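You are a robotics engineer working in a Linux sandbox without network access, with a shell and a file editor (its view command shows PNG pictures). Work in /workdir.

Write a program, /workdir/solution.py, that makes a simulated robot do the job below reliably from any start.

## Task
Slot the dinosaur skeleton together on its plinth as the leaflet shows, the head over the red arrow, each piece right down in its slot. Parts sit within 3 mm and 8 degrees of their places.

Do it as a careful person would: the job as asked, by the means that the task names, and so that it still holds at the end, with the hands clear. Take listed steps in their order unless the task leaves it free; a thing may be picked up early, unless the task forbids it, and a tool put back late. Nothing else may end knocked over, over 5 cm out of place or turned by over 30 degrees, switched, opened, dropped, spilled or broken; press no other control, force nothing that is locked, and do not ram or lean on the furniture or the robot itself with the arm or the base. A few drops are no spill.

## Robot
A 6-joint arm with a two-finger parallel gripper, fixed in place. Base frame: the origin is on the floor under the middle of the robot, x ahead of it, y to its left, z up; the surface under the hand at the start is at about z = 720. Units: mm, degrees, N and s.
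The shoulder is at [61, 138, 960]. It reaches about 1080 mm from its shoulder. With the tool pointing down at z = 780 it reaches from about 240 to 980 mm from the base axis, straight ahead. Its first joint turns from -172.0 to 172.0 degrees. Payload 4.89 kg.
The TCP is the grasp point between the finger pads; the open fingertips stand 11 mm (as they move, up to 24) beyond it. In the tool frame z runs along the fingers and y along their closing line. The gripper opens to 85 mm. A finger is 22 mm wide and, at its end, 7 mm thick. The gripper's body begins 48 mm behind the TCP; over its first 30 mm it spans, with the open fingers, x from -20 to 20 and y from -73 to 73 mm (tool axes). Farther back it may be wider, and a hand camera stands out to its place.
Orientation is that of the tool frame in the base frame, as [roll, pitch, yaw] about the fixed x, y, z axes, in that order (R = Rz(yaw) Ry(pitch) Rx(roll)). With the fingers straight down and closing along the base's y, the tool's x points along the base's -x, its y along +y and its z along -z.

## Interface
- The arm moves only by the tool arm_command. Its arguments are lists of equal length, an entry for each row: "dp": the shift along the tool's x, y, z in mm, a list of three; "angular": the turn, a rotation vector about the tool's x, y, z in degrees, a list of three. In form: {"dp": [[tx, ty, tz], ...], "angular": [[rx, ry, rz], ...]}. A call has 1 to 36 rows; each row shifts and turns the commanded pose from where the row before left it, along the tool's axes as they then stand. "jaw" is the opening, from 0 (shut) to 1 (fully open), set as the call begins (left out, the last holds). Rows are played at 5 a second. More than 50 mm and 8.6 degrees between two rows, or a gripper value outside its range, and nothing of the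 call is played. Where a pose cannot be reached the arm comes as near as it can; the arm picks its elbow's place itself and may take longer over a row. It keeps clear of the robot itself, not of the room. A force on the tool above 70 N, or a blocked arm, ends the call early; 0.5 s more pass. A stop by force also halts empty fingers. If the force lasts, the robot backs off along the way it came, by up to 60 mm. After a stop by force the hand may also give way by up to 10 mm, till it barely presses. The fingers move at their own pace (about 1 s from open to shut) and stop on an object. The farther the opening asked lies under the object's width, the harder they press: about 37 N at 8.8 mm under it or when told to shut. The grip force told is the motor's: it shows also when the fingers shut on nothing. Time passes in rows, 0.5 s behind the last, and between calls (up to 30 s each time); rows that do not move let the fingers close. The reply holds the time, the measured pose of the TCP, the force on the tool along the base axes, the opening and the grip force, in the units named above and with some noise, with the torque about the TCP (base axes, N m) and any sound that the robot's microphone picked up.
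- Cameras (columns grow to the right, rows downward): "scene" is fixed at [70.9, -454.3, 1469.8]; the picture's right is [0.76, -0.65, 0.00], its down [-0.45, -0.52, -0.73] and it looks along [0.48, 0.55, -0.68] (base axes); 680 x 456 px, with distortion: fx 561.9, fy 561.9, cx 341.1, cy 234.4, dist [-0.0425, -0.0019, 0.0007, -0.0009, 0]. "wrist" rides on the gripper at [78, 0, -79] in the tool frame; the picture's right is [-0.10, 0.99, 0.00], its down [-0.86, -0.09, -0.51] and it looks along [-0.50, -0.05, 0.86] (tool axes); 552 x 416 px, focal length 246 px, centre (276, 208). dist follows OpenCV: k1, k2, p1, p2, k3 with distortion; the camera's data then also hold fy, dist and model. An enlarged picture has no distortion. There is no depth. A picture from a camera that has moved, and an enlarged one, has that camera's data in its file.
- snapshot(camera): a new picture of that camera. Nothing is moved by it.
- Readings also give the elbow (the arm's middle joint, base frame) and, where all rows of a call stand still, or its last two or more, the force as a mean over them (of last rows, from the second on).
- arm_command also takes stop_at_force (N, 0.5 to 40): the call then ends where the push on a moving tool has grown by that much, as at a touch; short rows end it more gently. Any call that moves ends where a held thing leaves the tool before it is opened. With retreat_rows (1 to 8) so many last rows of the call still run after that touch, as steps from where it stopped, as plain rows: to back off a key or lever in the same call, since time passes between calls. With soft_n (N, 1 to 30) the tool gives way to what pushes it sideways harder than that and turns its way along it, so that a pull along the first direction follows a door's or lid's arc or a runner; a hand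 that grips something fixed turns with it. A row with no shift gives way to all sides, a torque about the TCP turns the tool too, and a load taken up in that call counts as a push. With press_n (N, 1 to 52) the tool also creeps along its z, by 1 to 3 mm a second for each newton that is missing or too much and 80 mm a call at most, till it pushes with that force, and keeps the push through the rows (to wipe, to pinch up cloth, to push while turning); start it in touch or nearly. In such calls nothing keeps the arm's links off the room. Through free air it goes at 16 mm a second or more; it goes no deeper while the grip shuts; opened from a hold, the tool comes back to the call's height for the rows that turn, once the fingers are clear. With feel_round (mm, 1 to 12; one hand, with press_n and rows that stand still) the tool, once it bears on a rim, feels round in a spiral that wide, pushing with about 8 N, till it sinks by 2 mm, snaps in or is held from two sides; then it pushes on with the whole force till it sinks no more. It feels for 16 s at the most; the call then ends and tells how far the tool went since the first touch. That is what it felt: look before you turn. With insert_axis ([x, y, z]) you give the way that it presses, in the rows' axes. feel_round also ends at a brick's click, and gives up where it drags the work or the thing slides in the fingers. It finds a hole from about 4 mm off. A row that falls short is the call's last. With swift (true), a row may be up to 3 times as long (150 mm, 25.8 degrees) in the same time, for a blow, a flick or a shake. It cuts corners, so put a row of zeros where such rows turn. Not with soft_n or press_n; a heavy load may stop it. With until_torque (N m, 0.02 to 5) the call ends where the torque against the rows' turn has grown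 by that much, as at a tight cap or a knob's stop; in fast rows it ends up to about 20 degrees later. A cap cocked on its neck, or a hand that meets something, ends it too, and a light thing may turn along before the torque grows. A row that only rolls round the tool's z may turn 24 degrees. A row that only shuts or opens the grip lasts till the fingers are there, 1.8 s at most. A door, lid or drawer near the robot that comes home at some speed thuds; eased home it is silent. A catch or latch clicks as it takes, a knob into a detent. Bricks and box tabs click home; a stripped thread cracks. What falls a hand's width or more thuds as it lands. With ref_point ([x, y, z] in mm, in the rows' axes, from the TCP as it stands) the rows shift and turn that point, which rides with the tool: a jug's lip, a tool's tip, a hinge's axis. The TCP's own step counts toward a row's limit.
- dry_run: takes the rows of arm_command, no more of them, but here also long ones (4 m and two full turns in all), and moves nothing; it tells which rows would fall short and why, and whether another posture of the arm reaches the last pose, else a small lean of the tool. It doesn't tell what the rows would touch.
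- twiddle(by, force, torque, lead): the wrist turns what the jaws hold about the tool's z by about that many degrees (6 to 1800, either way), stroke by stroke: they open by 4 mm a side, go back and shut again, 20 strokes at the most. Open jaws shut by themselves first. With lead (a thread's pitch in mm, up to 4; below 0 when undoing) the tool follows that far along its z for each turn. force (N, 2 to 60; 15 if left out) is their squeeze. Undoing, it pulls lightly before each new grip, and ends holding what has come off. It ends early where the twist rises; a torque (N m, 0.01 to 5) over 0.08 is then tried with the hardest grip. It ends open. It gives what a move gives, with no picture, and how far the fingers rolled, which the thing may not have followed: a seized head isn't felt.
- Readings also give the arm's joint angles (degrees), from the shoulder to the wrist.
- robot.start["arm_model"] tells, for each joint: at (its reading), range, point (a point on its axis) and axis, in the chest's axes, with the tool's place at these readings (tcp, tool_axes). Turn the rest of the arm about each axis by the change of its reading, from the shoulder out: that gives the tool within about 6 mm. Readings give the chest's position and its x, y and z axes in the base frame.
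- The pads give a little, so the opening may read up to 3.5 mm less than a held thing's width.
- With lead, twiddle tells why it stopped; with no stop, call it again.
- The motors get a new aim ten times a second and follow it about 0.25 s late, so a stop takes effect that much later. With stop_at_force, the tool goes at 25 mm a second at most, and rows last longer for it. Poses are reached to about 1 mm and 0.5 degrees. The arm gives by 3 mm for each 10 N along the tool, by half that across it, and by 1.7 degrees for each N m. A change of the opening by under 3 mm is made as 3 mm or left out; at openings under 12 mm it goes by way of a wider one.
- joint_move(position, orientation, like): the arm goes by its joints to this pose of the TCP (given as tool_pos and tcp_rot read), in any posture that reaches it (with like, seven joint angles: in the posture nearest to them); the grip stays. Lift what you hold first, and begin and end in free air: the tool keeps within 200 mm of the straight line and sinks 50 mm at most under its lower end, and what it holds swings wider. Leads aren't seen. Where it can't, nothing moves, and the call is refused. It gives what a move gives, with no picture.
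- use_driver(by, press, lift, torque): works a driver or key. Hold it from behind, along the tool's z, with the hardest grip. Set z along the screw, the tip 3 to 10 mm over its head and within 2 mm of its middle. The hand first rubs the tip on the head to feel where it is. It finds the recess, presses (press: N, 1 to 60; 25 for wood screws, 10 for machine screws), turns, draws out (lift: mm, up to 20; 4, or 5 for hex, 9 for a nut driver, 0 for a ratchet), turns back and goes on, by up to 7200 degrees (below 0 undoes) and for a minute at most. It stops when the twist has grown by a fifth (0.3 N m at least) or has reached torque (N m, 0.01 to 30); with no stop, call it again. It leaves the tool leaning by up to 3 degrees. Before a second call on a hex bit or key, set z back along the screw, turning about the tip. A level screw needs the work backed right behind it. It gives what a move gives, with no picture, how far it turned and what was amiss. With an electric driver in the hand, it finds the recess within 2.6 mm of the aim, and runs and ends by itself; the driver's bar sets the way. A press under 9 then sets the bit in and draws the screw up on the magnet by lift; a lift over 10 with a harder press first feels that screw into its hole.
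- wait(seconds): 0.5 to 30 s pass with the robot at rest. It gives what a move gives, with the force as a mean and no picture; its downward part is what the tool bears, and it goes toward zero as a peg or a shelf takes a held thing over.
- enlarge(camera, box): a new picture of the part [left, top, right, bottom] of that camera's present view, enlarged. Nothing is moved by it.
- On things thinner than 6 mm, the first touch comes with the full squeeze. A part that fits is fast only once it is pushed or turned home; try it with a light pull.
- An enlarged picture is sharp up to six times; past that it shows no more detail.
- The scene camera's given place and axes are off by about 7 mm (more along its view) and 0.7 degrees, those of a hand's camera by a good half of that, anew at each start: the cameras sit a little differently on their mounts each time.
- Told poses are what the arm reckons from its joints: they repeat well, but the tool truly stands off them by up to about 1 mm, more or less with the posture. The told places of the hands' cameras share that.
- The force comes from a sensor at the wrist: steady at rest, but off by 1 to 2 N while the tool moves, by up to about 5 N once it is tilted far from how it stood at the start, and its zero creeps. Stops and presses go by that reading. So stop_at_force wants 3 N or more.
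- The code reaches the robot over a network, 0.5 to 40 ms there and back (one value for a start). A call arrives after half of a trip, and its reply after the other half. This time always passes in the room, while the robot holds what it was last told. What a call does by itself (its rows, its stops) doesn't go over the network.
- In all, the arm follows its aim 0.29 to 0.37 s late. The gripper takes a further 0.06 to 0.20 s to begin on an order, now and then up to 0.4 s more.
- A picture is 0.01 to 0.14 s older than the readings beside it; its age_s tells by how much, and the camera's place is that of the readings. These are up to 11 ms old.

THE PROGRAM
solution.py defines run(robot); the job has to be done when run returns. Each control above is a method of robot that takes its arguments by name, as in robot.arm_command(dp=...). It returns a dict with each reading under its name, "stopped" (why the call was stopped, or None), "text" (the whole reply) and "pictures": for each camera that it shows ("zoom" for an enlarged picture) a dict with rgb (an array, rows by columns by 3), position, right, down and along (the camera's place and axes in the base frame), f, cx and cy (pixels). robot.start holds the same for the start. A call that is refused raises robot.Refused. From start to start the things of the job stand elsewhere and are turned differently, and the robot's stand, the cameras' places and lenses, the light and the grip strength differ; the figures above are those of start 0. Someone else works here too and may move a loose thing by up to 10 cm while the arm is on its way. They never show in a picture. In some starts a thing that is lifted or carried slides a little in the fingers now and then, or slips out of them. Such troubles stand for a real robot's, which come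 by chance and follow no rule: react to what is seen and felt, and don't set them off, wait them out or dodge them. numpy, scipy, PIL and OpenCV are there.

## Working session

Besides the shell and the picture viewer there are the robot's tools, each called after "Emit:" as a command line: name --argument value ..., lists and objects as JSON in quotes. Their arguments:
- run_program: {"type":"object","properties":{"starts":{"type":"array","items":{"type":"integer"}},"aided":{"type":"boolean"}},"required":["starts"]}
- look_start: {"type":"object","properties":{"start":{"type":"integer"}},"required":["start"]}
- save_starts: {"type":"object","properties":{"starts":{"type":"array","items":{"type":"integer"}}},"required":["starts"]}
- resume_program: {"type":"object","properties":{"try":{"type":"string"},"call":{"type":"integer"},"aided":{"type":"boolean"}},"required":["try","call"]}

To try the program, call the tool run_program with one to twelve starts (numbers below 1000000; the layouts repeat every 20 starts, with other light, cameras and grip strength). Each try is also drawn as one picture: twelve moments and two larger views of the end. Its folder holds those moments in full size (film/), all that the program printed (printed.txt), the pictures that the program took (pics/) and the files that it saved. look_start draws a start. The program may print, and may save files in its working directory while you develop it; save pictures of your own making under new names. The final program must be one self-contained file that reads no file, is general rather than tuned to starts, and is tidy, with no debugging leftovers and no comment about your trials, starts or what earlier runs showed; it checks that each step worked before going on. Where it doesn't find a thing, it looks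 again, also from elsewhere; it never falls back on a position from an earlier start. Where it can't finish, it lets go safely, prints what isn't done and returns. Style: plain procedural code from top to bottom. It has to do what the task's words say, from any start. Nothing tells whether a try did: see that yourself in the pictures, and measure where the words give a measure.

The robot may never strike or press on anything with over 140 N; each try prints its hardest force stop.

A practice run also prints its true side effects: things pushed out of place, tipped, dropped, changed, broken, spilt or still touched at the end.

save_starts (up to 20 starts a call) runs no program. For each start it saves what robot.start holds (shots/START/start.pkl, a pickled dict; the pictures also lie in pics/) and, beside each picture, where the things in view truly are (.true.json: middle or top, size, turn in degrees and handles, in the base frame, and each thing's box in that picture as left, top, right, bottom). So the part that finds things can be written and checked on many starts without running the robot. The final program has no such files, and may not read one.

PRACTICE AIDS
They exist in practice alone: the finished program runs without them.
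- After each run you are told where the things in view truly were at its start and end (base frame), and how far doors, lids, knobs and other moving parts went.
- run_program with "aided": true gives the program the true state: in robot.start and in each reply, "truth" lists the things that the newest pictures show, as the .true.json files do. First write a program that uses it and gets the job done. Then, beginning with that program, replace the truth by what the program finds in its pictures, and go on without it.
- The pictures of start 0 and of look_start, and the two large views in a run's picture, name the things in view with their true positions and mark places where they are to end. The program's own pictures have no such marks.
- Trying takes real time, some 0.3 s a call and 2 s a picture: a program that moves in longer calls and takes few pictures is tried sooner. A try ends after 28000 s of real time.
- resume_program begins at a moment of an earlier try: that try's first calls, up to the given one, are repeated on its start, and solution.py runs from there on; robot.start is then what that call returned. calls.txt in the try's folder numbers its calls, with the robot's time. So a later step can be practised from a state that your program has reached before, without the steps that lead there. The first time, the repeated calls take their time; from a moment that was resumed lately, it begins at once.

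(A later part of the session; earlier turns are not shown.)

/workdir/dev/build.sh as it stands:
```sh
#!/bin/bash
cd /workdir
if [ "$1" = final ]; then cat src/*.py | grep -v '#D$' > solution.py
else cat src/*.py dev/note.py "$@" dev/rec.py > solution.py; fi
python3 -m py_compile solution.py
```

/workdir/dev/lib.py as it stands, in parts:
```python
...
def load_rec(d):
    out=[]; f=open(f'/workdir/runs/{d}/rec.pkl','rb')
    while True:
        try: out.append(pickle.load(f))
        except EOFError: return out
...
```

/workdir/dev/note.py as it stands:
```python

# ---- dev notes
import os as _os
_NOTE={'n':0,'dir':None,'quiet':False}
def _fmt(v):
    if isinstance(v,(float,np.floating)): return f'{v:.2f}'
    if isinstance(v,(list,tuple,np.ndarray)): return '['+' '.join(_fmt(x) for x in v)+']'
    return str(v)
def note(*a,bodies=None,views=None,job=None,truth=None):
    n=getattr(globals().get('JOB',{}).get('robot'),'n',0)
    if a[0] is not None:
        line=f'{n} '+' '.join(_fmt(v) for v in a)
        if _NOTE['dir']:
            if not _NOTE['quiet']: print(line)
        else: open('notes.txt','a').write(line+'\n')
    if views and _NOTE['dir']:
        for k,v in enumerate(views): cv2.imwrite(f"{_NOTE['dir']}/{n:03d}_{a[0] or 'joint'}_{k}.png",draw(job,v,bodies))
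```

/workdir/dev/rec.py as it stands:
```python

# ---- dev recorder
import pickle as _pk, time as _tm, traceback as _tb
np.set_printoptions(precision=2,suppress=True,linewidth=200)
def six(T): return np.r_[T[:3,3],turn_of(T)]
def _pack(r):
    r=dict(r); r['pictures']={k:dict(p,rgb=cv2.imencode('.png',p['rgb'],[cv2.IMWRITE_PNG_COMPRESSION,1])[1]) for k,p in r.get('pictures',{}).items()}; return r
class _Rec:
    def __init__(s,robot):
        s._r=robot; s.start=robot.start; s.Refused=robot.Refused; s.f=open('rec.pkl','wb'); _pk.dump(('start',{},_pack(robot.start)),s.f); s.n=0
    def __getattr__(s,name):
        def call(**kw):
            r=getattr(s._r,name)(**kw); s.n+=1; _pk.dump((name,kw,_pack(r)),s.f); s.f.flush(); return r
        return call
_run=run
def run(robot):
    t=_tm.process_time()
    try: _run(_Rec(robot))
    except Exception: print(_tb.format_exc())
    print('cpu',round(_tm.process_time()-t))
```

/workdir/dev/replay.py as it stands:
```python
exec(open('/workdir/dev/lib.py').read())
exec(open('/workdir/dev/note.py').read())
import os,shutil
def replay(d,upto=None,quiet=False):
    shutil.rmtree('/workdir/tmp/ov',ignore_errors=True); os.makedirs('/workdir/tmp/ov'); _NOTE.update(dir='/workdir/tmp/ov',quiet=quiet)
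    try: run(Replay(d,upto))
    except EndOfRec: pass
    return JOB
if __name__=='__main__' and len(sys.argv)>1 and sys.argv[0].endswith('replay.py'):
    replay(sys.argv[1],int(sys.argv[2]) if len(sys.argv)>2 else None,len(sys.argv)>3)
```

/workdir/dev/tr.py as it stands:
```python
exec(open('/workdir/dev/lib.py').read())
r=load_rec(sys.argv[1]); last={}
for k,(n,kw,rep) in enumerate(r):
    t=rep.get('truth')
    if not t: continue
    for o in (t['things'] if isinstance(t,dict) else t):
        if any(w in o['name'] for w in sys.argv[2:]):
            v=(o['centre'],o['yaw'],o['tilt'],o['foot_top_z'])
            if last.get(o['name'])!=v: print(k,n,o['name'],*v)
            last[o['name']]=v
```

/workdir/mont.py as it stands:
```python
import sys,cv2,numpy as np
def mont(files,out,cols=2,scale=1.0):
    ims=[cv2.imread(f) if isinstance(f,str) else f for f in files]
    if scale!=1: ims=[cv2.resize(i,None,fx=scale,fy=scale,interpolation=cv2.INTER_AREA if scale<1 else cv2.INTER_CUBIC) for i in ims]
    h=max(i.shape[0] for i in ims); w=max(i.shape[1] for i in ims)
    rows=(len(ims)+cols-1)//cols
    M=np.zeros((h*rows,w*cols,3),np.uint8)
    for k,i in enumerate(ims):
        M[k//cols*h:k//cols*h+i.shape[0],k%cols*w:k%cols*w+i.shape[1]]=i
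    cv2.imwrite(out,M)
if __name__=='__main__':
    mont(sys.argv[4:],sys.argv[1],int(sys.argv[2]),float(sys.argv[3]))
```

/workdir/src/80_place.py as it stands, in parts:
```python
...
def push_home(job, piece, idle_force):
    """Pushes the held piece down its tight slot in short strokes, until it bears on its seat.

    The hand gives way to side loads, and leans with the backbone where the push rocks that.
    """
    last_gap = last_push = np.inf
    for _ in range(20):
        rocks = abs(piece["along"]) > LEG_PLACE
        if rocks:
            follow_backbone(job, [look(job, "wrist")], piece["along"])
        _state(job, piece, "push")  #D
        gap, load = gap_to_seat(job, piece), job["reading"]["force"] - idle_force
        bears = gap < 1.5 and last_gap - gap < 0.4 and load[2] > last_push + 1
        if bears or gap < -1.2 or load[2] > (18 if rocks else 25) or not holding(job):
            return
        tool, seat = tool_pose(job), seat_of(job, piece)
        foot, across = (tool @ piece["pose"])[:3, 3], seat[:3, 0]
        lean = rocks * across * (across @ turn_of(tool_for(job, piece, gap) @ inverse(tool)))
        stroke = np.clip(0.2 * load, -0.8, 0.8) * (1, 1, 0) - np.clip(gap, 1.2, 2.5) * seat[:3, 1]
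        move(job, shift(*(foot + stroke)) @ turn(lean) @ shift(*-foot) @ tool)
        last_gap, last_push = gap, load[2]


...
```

```bash
cd /workdir && cat > dev/prof.py <<'EOF'
import sys,re
for d in sys.argv[1:]:
    print(d); cur=[]
    for l in open(f'/workdir/runs/{d}/notes.txt'):
        m=re.match(r'\d+\s+(push|enter) \[(.*?)\] \[(.*?)\]\s*(\S*)',l)
        if ' inspect ' in l:
            if cur: print(name,' '.join(cur))
            cur=[]; name=re.match(r'\d+ inspect (\D+)',l)[1]
        if m and m[1]=='push': cur.append('%.0f:%.1f'%(float(m[2].split()[1]),float(m[3].split()[1])))
    print(name,' '.join(cur))
EOF
python3 dev/prof.py 019_start5 020_start5 | cut -c1-150; python3 dev/replay.py 020_start5 600 q; ls tmp/ov | tail -12; python3 mont.py tmp/m.png 2 1.3 tmp/ov/587_joint_0.png tmp/ov/587_joint_1.png runs/020_start5/pics/$(ls runs/020_start5/pics | grep wrist.png | tail -16 | head -1) tmp/ov/598_joint_0.png
```

```text
019_start5
foreleg  8:4.8 6:5.1 4:5.4 1:8.4 1:9.4 1:11.8
hind leg  9:5.0 7:6.6 5:7.1 2:7.0 1:9.3 1:11.1
backbone  12:3.8 8:2.5 6:3.2 3:2.1 2:4.8 -0:4.7 -1:6.8
large rib  11:3.6 9:5.2 6:4.1 4:3.3 1:3.2 0:3.7 0:6.1
large rib  12:3.8 10:5.7 6:3.7 4:3.9 2:4.3 0:6.0 0:8.4
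medium rib  12:5.9 10:8.1 7:5.4 4:5.4 2:5.4 1:6.1 1:8.1
medium rib  13:4.8 10:4.4 9:8.5 5:4.3 3:4.4 0:5.1 0:8.0
small rib  13:7.1 12:9.7 7:4.9 4:4.2 2:4.4 0:5.1 0:7.7
small rib  12:3.2 9:4.0 7:3.4 4:3.2 2:3.2 0:2.9 -0:4.9
tail bone  12:4.8 10:4.7 9:8.9 5:4.7 2:4.8 1:4.8 -1:5.8 -1:7.9
tail bone  12:3.8 10:4.5 9:6.7 7:7.6 6:11.9 -0:4.4 -1:4.5 -2:7.1
tail bone  
020_start5
foreleg  10:3.7 8:4.5 6:5.6 3:5.3 1:6.1 1:8.9
hind leg  11:2.9 9:4.9 7:6.9 5:7.1 2:7.2 1:9.9 1:10.5 0:12.6
backbone  14:2.2 12:1.8 11:6.2 10:10.3 5:3.7 2:3.2 1:4.3 0:7.7 0:7.9 -0:10.6
large rib  14:3.7 12:3.3 11:6.0 11:13.0 11:17.4 2:3.1 0:3.4 0:6.1
large rib  15:4.0 12:3.6 9:4.4 7:3.8 5:3.9 3:4.1 0:3.9 -0:6.7
medium rib  15:5.2 13:5.1 11:5.3 9:6.8 6:5.1 2:5.3 0:5.2 -0:5.9 -0:7.8
medium rib  15:3.9 13:4.2 11:6.0 10:9.5 5:4.2 3:4.6 1:4.6 -0:5.7 -0:9.8
small rib  15:3.6 11:3.8 9:4.2 9:9.0 4:3.9 2:3.9 -0:4.2 -1:4.7 -1:7.9
small rib  14:3.3 12:2.6 9:3.2 7:3.7 4:3.5 2:3.4 -0:2.7 -0:5.7
tail bone  15:4.7 12:4.9 10:4.9 9:9.3 5:4.4 2:5.2 0:4.8 -0:7.2 -0:10.2
tail bone  16:3.9 12:3.5 10:4.0 9:5.8 9:8.7 9:9.7 8:9.5 4:3.0 2:3.6 -0:3.8 -1:5.2 -1:6.0 -1:6.4 -1:7.0 -1:7.3 -1:8.5
tail bone  17:3.4 15:3.5 12:3.7 10:3.6 8:3.4 5:3.7 3:3.7 0:3.6 -0:3.5 -1:4.9
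frill  16:5.0 13:5.0 12:8.4 8:5.2 6:5.5 4:5.3 1:5.5 -0:5.1 -1:7.0
horns  18:5.1 18:7.2 18:8.7 18:9.0 16:9.5 17:8.0 16:9.4 13:9.8 11:9.5 10:10.6 9:11.8 9:12.9 8:14.9 2:10.0 0:9.8 -1:10.1 -1:10.0
577_inspect_1.png
579_pregrasp_0.png
585_plinth_0.png
585_plinth_1.png
587_joint_0.png
587_joint_1.png
590_joint_0.png
592_joint_0.png
594_joint_0.png
596_joint_0.png
598_joint_0.png
600_joint_0.png
```

View /workdir/tmp/m.png

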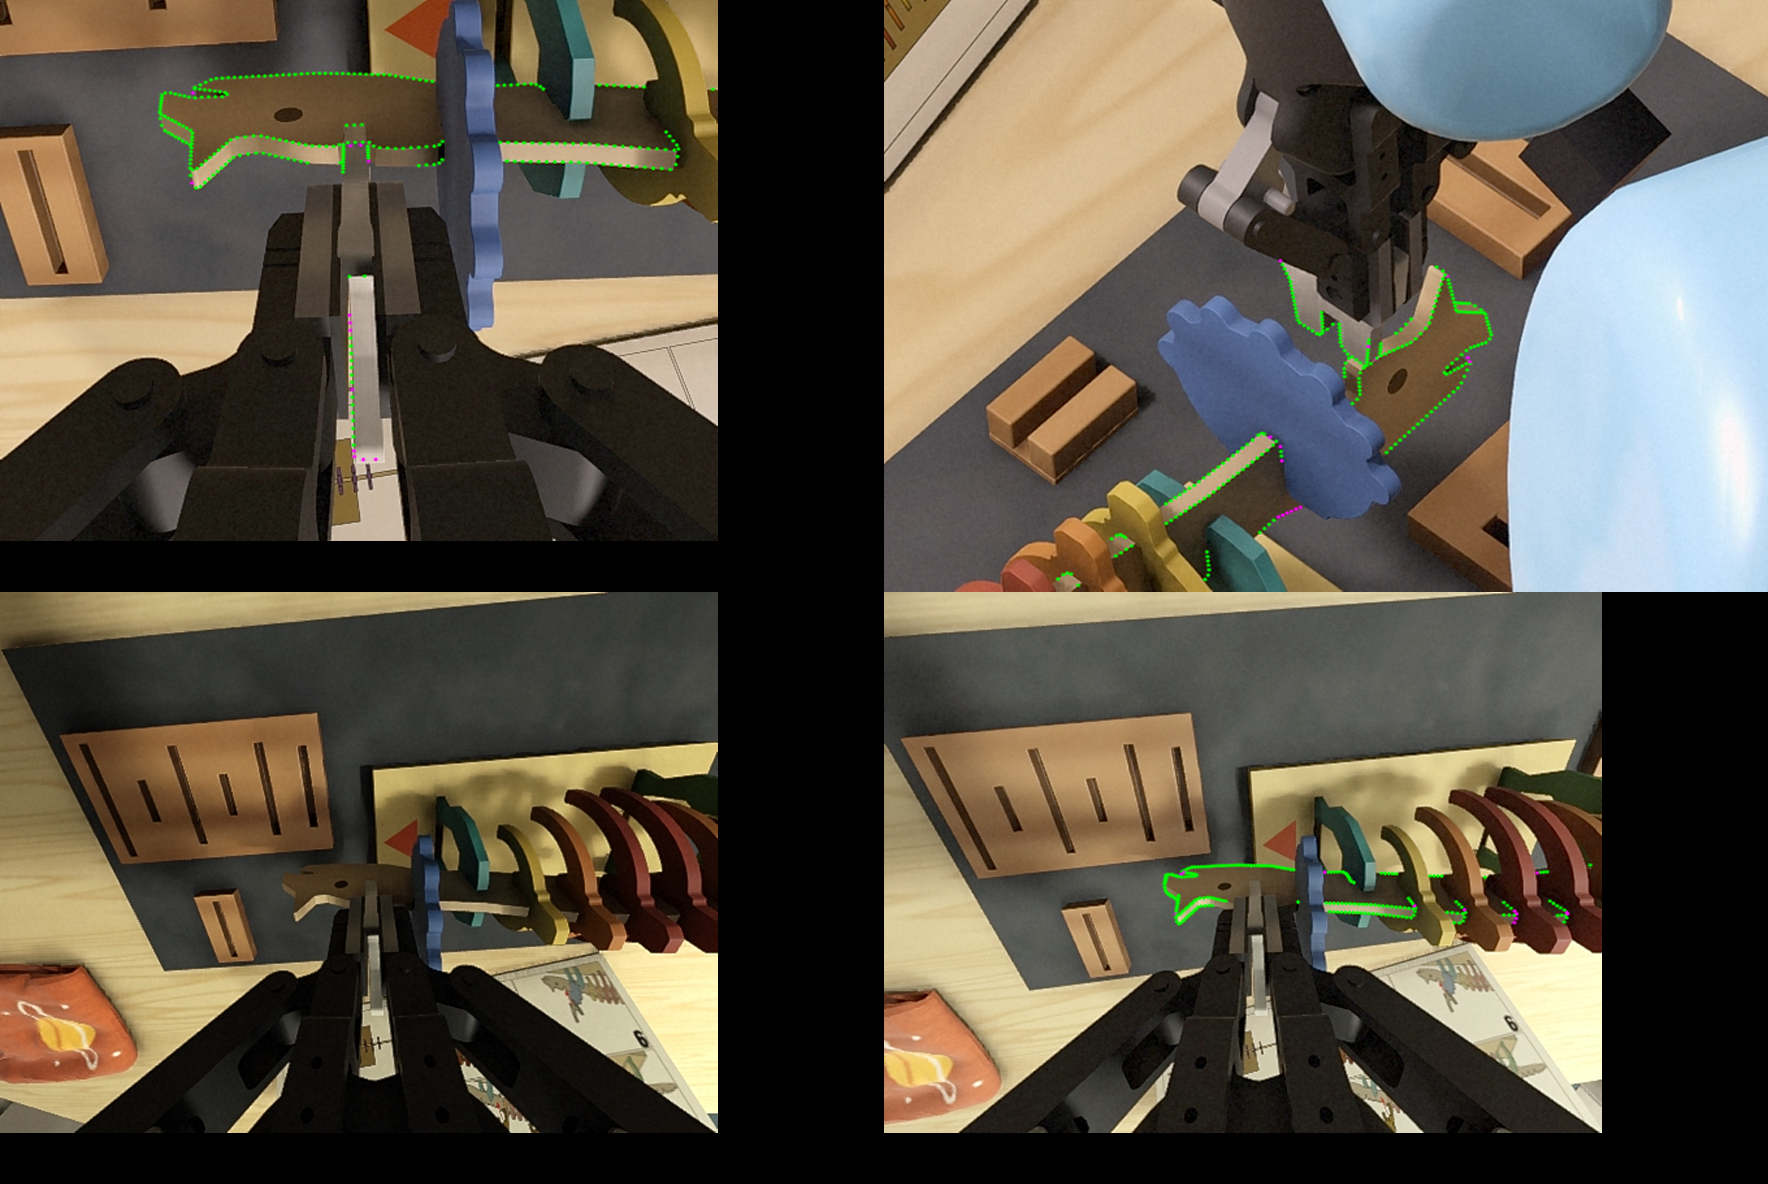

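```bash
cd /workdir && python3 - <<'EOF'
exec(open('/workdir/dev/lib.py').read())
r=load_rec('019_start5')
for k in range(324,336): print(k,r[k][2]['tool_pos'],r[k][2]['tcp_rot'],r[k][2]['force'],r[k][2]['wrist_torque'])
EOF
sed -i 's/lean = rocks \* across/lean = 0 * across/' src/80_place.py; dev/build.sh
```

```text
324 [613.9, 39.6, 894.1] [179.8, -0.5, 176.7] [-0.1, -0.1, 0.4] [0.03, -0.03, 0.0]
325 [614.3, 40.1, 878.9] [179.7, -0.5, 176.7] [-0.1, 0.9, 4.0] [0.04, -0.01, 0.03]
326 [613.6, 40.2, 876.1] [179.7, -0.5, 176.7] [-0.4, 0.6, 3.8] [0.06, 0.03, 0.03]
327 [614.2, 40.3, 873.7] [179.8, -0.4, 176.7] [0.1, 0.7, 4.5] [0.05, 0.06, 0.01]
328 [614.0, 40.4, 872.6] [179.6, -0.4, 176.7] [-0.1, 2.3, 6.7] [0.11, 0.04, 0.01]
329 [613.7, 40.6, 870.6] [179.6, -0.4, 176.7] [0.2, 2.7, 7.6] [0.12, 0.02, 0.02]
330 [613.8, 41.2, 869.7] [179.8, -0.3, 176.7] [0.2, 3.7, 11.9] [0.03, 0.03, 0.02]
331 [613.4, 40.2, 863.3] [179.4, -0.6, 176.7] [0.6, 1.1, 4.4] [0.1, -0.01, 0.03]
332 [613.7, 40.7, 862.8] [179.5, -0.6, 176.7] [0.4, 1.0, 4.5] [0.1, 0.01, 0.02]
333 [613.4, 40.6, 861.8] [179.4, -0.6, 176.7] [0.1, 2.2, 7.1] [0.17, 0.0, 0.02]
334 [613.3, 40.5, 862.1] [179.5, -0.6, 176.7] [0.2, -0.3, 1.0] [0.07, 0.0, 0.01]
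335 [613.7, 40.3, 899.9] [179.5, -0.6, 176.7] [0.3, 0.0, 0.3] [0.03, 0.04, -0.01]
```

Emit:
run_program --starts '[0,8,13]' --aided true

```text
start 0: the program ran to its end; ended at 56 s after 38 calls; force stops 0; side effects: none; picture: runs/021_start0/film.png
truly, at the start (base frame, mm): hind leg piece middle [541.0, -304.0, 786.0], turned 93.0 degrees; foreleg piece middle [534.0, -171.0, 786.0], turned 93.0 degrees; backbone middle [684.0, 86.0, 762.0], turned 102.0 degrees; small rib middle [503.0, 333.0, 766.0], turned 93.0 degrees; medium rib middle [537.0, -238.0, 772.0], turned 93.0 degrees; large rib middle [509.0, 234.0, 778.0], turned 93.0 degrees; large rib middle [505.0, 300.0, 778.0], turned 93.0 degrees; medium rib middle [499.0, 400.0, 772.0], turned 93.0 degrees; small rib middle [532.0, -138.0, 766.0], turned 93.0 degrees; tail bone middle [508.0, 267.0, 752.0], turned 93.0 degrees; tail bone middle [502.0, 367.0, 752.0], turned 93.0 degrees; tail bone middle [540.0, -271.0, 752.0], turned 93.0 degrees; neck frill middle [675.0, -238.0, 767.0], turned 93.0 degrees; horn piece middle [534.0, -205.0, 759.0], turned 93.0 degrees; dinosaur plinth middle [569.0, 51.0, 739.0], turned -87.0 degrees; black work board middle [564.0, 50.0, 733.0], turned -87.0 degrees
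truly, at the end (base frame, mm): hind leg piece middle [541.0, -304.0, 786.0], turned 93.0 degrees; foreleg piece middle [534.0, -171.0, 786.0], turned 93.0 degrees; backbone middle [684.0, 86.0, 762.0], turned 102.0 degrees; small rib middle [503.0, 333.0, 766.0], turned 93.0 degrees; medium rib middle [537.0, -238.0, 772.0], turned 93.0 degrees; large rib middle [509.0, 234.0, 778.0], turned 93.0 degrees; large rib middle [505.0, 300.0, 778.0], turned 93.0 degrees; medium rib middle [499.0, 400.0, 772.0], turned 93.0 degrees; small rib middle [532.0, -138.0, 766.0], turned 93.0 degrees; tail bone middle [508.0, 267.0, 752.0], turned 93.0 degrees; tail bone middle [502.0, 367.0, 752.0], turned 93.0 degrees; tail bone middle [540.0, -271.0, 752.0], turned 93.0 degrees; neck frill middle [675.0, -238.0, 767.0], turned 93.0 degrees; horn piece middle [534.0, -205.0, 759.0], turned 93.0 degrees; dinosaur plinth middle [569.0, 51.0, 739.0], turned -87.0 degrees; black work board middle [564.0, 50.0, 733.0], turned -87.0 degrees
Not done: foreleg
cpu 13

start 8: the program ran to its end; ended at 798 s after 648 calls; force stops 0; side effects: none; picture: runs/021_start8/film.png
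truly, at the start (base frame, mm): hind leg piece middle [656.0, 242.0, 776.0], turned 86.0 degrees; foreleg piece middle [622.0, -231.0, 776.0], turned 86.0 degrees; backbone middle [808.0, 21.0, 755.0], turned 86.0 degrees; small rib middle [658.0, 275.0, 756.0], turned 86.0 degrees; medium rib middle [617.0, -298.0, 762.0], turned 86.0 degrees; large rib middle [651.0, 175.0, 768.0], turned 86.0 degrees; large rib middle [613.0, -364.0, 768.0], turned 86.0 degrees; medium rib middle [663.0, 342.0, 762.0], turned 86.0 degrees; small rib middle [625.0, -197.0, 756.0], turned 86.0 degrees; tail bone middle [653.0, 209.0, 742.0], turned -93.0 degrees; tail bone middle [660.0, 309.0, 742.0], turned 86.0 degrees; tail bone middle [615.0, -331.0, 742.0], turned 86.0 degrees; neck frill middle [754.0, -315.0, 757.0], turned 86.0 degrees; horn piece middle [618.0, -264.0, 749.0], turned 86.0 degrees; dinosaur plinth middle [687.0, -15.0, 729.0], turned -94.0 degrees; black work board middle [682.0, -14.0, 723.0], turned -94.0 degrees
truly, at the end (base frame, mm): hind leg piece middle [693.0, 64.0, 779.0], turned 86.0 degrees; foreleg piece middle [682.0, -96.0, 779.0], turned 86.0 degrees; backbone middle [688.0, -7.0, 829.0], turned -94.0 degrees; small rib middle [684.0, -65.0, 842.0], turned 86.0 degrees; medium rib middle [686.0, -45.0, 839.0], turned 87.0 degrees; large rib middle [689.0, -1.0, 833.0], turned 86.0 degrees; large rib middle [687.0, -22.0, 834.0], turned 86.0 degrees; medium rib middle [690.0, 21.0, 834.0], turned 86.0 degrees; small rib middle [692.0, 43.0, 835.0], turned 86.0 degrees; tail bone middle [696.0, 95.0, 830.0], turned -94.0 degrees; tail bone middle [697.0, 119.0, 823.0], turned 86.0 degrees; tail bone middle [698.0, 144.0, 810.0], turned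 85.0 degrees; neck frill middle [682.0, -104.0, 877.0], turned 87.0 degrees; horn piece middle [871.0, -76.0, 725.0], turned 130.0 degrees; dinosaur plinth middle [687.0, -17.0, 729.0], turned -94.0 degrees; black work board middle [682.0, -15.0, 723.0], turned -94.0 degrees
cpu 87

start 13: the program ran to its end; ended at 202 s after 127 calls; force stops 0; side effects: none; picture: runs/021_start13/film.png
truly, at the start (base frame, mm): hind leg piece middle [567.0, 379.0, 791.0], turned 96.0 degrees; foreleg piece middle [619.0, -90.0, 791.0], turned 96.0 degrees; backbone middle [755.0, 190.0, 770.0], turned 96.0 degrees; small rib middle [563.0, 412.0, 772.0], turned 96.0 degrees; medium rib middle [626.0, -157.0, 777.0], turned 96.0 degrees; large rib middle [574.0, 313.0, 783.0], turned 96.0 degrees; large rib middle [612.0, -243.0, 780.0], turned 85.0 degrees; medium rib middle [556.0, 479.0, 777.0], turned 96.0 degrees; small rib middle [615.0, -57.0, 772.0], turned 96.0 degrees; tail bone middle [571.0, 346.0, 757.0], turned 96.0 degrees; tail bone middle [560.0, 446.0, 757.0], turned 96.0 degrees; tail bone middle [630.0, -190.0, 757.0], turned 96.0 degrees; neck frill middle [763.0, -150.0, 773.0], turned -84.0 degrees; horn piece middle [621.0, -124.0, 764.0], turned 96.0 degrees
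truly, at the end (base frame, mm): hind leg piece middle [635.0, 210.0, 794.0], turned 96.0 degrees; foreleg piece middle [652.0, 54.0, 794.0], turned 96.0 degrees; backbone middle [643.0, 136.0, 839.0], turned -84.0 degrees; small rib middle [563.0, 412.0, 772.0], turned 96.0 degrees; medium rib middle [626.0, -157.0, 777.0], turned 96.0 degrees; large rib middle [574.0, 313.0, 783.0], turned 96.0 degrees; large rib middle [615.0, -242.0, 780.0], turned 86.0 degrees; medium rib middle [556.0, 479.0, 777.0], turned 96.0 degrees; small rib middle [615.0, -57.0, 772.0], turned 96.0 degrees; tail bone middle [571.0, 346.0, 757.0], turned 96.0 degrees; tail bone middle [560.0, 446.0, 757.0], turned 96.0 degrees; tail bone middle [630.0, -190.0, 757.0], turned 96.0 degrees; neck frill middle [763.0, -150.0, 773.0], turned -84.0 degrees; horn piece middle [621.0, -124.0, 764.0], turned 96.0 degrees; black work board middle [638.0, 133.0, 738.0], turned -84.0 degrees; dinosaur plinth middle [643.0, 133.0, 744.0], turned -84.0 degrees
Not done: large rib
cpu 31
```

```bash
cd /workdir; python3 dev/prof.py 021_start0 021_start8 021_start13 | cut -c1-150; for s in 0 8 13; do grep -e 'CHECK [tfh][aro][iir]' -e LOST runs/021_start$s/notes.txt | cut -c1-60; done
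```

```text
021_start0
foreleg  
021_start8
foreleg  7:3.8 6:4.4 3:4.2 1:4.4 0:7.6
hind leg  9:4.0 8:5.5 6:7.6 4:8.6 2:8.1 0:8.5 -0:10.8 -0:13.1
backbone  13:1.2 11:2.3 11:6.1 8:7.0 3:1.7 1:2.1 1:4.5
large rib  14:2.1 12:2.4 9:1.5 6:2.7 4:2.1 2:3.1 0:2.7 0:4.6
large rib  15:2.1 12:2.4 10:2.1 9:6.0 4:2.4 2:2.2 -0:2.7 -0:4.8
medium rib  14:2.2 12:1.9 11:5.2 6:2.4 4:2.6 2:2.0 0:2.0 -0:3.7 -0:5.3
medium rib  14:2.1 12:1.9 10:5.7 7:2.0 4:2.4 2:2.5 -0:3.8 -0:5.6
small rib  16:3.7 13:3.7 11:3.9 9:7.3 6:3.9 3:3.6 0:3.3 -1:5.5 -1:6.7
small rib  15:4.2 13:4.0 10:4.3 7:4.5 5:4.4 2:4.4 -0:4.2 -0:7.3
tail bone  14:2.4 12:2.6 9:3.1 9:5.9 4:2.3 2:2.5 0:2.5 -1:2.7 -1:4.8
tail bone  15:3.4 13:3.8 10:4.3 10:6.0 10:6.7 9:7.8 9:7.7 5:5.8 4:9.8 4:11.7 4:14.7 4:17.1 4:19.2 3:21.2
tail bone  18:2.4 18:3.1 18:3.9 16:4.4 15:5.0 14:5.9 14:8.6 14:10.6 10:5.8 7:5.2 5:7.1 4:10.3 5:11.7 4:14.3 5:16.5 4:16.6 3:18.7 2:17.9 2:25.3
frill  14:0.5 12:0.3 9:0.6 5:0.2 -1:0.6 -2:0.6
horns  13:0.2 12:1.0 11:1.1 8:0.3 5:0.9 4:0.9 2:0.7 1:0.1 0:0.6 -0:0.7 -4:0.6
021_start13
foreleg  10:4.1 8:6.3 7:8.4 4:9.6 2:9.6 -0:10.4 -0:12.0
hind leg  8:5.2 7:6.9 5:8.7 2:8.8 1:8.9 -1:9.4 -1:12.7
backbone  14:1.2 10:0.6 9:1.6 7:4.2 5:3.5 2:3.6 1:3.5 1:7.3
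large rib  
58 CHECK foreleg [0.35] [0.93]
352 CHECK tail bone [-0.04 -0.36 -0.28] [0.92 0.90]
401 CHECK tail bone [4.58 0.06 10.99] [0.55 0.82]
408 CHECK tail bone [3.67 0.11 11.22] [0.85 0.85]
415 CHECK tail bone [3.25 0.08 5.68] [0.87 0.85]
422 CHECK tail bone [3.25 -0.47 12.71] [0.87 0.81]
429 CHECK tail bone [3.26 -0.32 13.10] [0.86 0.81]
488 CHECK tail bone [0.77 -2.40 41.68] [0.28 0.22]
495 CHECK tail bone [2.08 -2.55 41.75] [0.31 0.26]
502 CHECK tail bone [0.19 -2.79 47.53] [0.24 0.25]
509 CHECK tail bone [-0.33 -3.03 43.23] [0.29 0.25]
516 CHECK tail bone [0.32 -2.49 43.69] [0.35 0.26]
549 CHECK frill [-2.54 -1.92 44.27] [0.27 0.31]
556 CHECK frill [-1.99 -1.22 44.06] [0.27 0.30]
563 CHECK frill [-1.14 -0.82 44.52] [0.28 0.27]
570 CHECK frill [2.58 -1.19 44.56] [0.34 0.27]
577 CHECK frill [6.22 -0.97 43.93] [0.28 0.27]
620 CHECK horns [-3.57 24.55 43.03] [0.17 0.25]
627 CHECK horns [-4.84 11.41 41.87] [0.31 0.26]
634 CHECK horns [-4.83 6.81 42.36] [0.05 0.24]
641 CHECK horns [-3.99 6.99 42.79] [0.02 0.27]
648 CHECK horns [-4.21 6.73 42.93] [0.05 0.27]
60 CHECK foreleg [0.37] [0.96]
```

```bash
cd /workdir && cat runs/021_start0/notes.txt; tail -4 runs/021_start13/notes.txt; python3 dev/tr.py 021_start8 backbone | awk '$1>440 && $1<500' | awk 'NR%3==0' ; python3 dev/replay.py 021_start0 600 q; cp tmp/ov/038_pre*.png tmp/a.png; python3 dev/replay.py 021_start13 600 q; python3 mont.py tmp/m.png 3 1 tmp/a.png $(ls tmp/ov/*inspect_1* | tail -1) $(ls tmp/ov/*pregr* | tail -1); python3 - <<'EOF'
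exec(open('/workdir/dev/lib.py').read())
r=load_rec('021_start13')
for k in range(122,128): print(k,r[k][0],*[r[k][2].get(x) for x in ('tool_pos','tcp_rot','force','opening','stopped')])
EOF
```

```text
32 scale 1.02 True [569.16 51.10 738.78 -0.01 -0.04 -86.71]
36 inspect foreleg 0.84 0.93 [533.56 -171.61 732.19 89.81 2.62 2.62]
38 pregrasp 0.27 [533.55 -171.64 732.17 89.76 2.60 2.58]
118 CHECK backbone [1.20 -0.15] [0.92]
122 inspect large rib 0.94 0.89 [612.85 -242.46 734.68 5.35 124.71 124.72]
124 pregrasp 0.34 [612.91 -242.42 734.64 5.21 124.63 124.85]
126 grip 6.00 25.30 [0.60 0.20 0.50] [0.99 0.16 -0.11 -0.10 0.30 0.22]
449 arm_command backbone [688.0, -4.0, 837.0] -94.0 11 [765.0, 908.0]
455 arm_command backbone [687.0, -2.0, 839.0] -95.0 13 [761.0, 918.0]
461 arm_command backbone [689.0, -1.0, 841.0] -94.0 15 [758.0, 925.0]
465 arm_command backbone [688.0, -1.0, 841.0] -94.0 14 [759.0, 923.0]
471 arm_command backbone [688.0, 2.0, 845.0] -94.0 17 [751.0, 938.0]
477 arm_command backbone [688.0, 4.0, 848.0] -94.0 20 [747.0, 949.0]
481 arm_command backbone [689.0, 6.0, 848.0] -94.0 20 [747.0, 949.0]
490 arm_command backbone [688.0, -8.0, 829.0] -94.0 5 [779.0, 879.0]
498 arm_command backbone [688.0, -6.0, 829.0] -94.0 5 [780.0, 879.0]
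Not done: foreleg
Not done: large rib
122 enlarge None None None None None
123 arm_command [612.8, -242.9, 859.5] [-179.7, 0.1, 175.4] [0.3, 0.3, 0.4] 22.5 None
124 enlarge None None None None None
125 arm_command [611.8, -242.3, 836.6] [179.9, -0.3, 174.9] [0.5, 0.1, 0.5] 22.5 None
126 arm_command [611.8, -242.3, 836.6] [179.9, -0.3, 174.9] [0.6, 0.2, 0.5] 6.0 None
127 arm_command [601.3, -243.5, 866.8] [179.6, 0.2, 175.0] [0.1, 0.7, -0.3] 0.0 stopped in row 5: the held thing left the tool; the commanded pose is now the measured one
```

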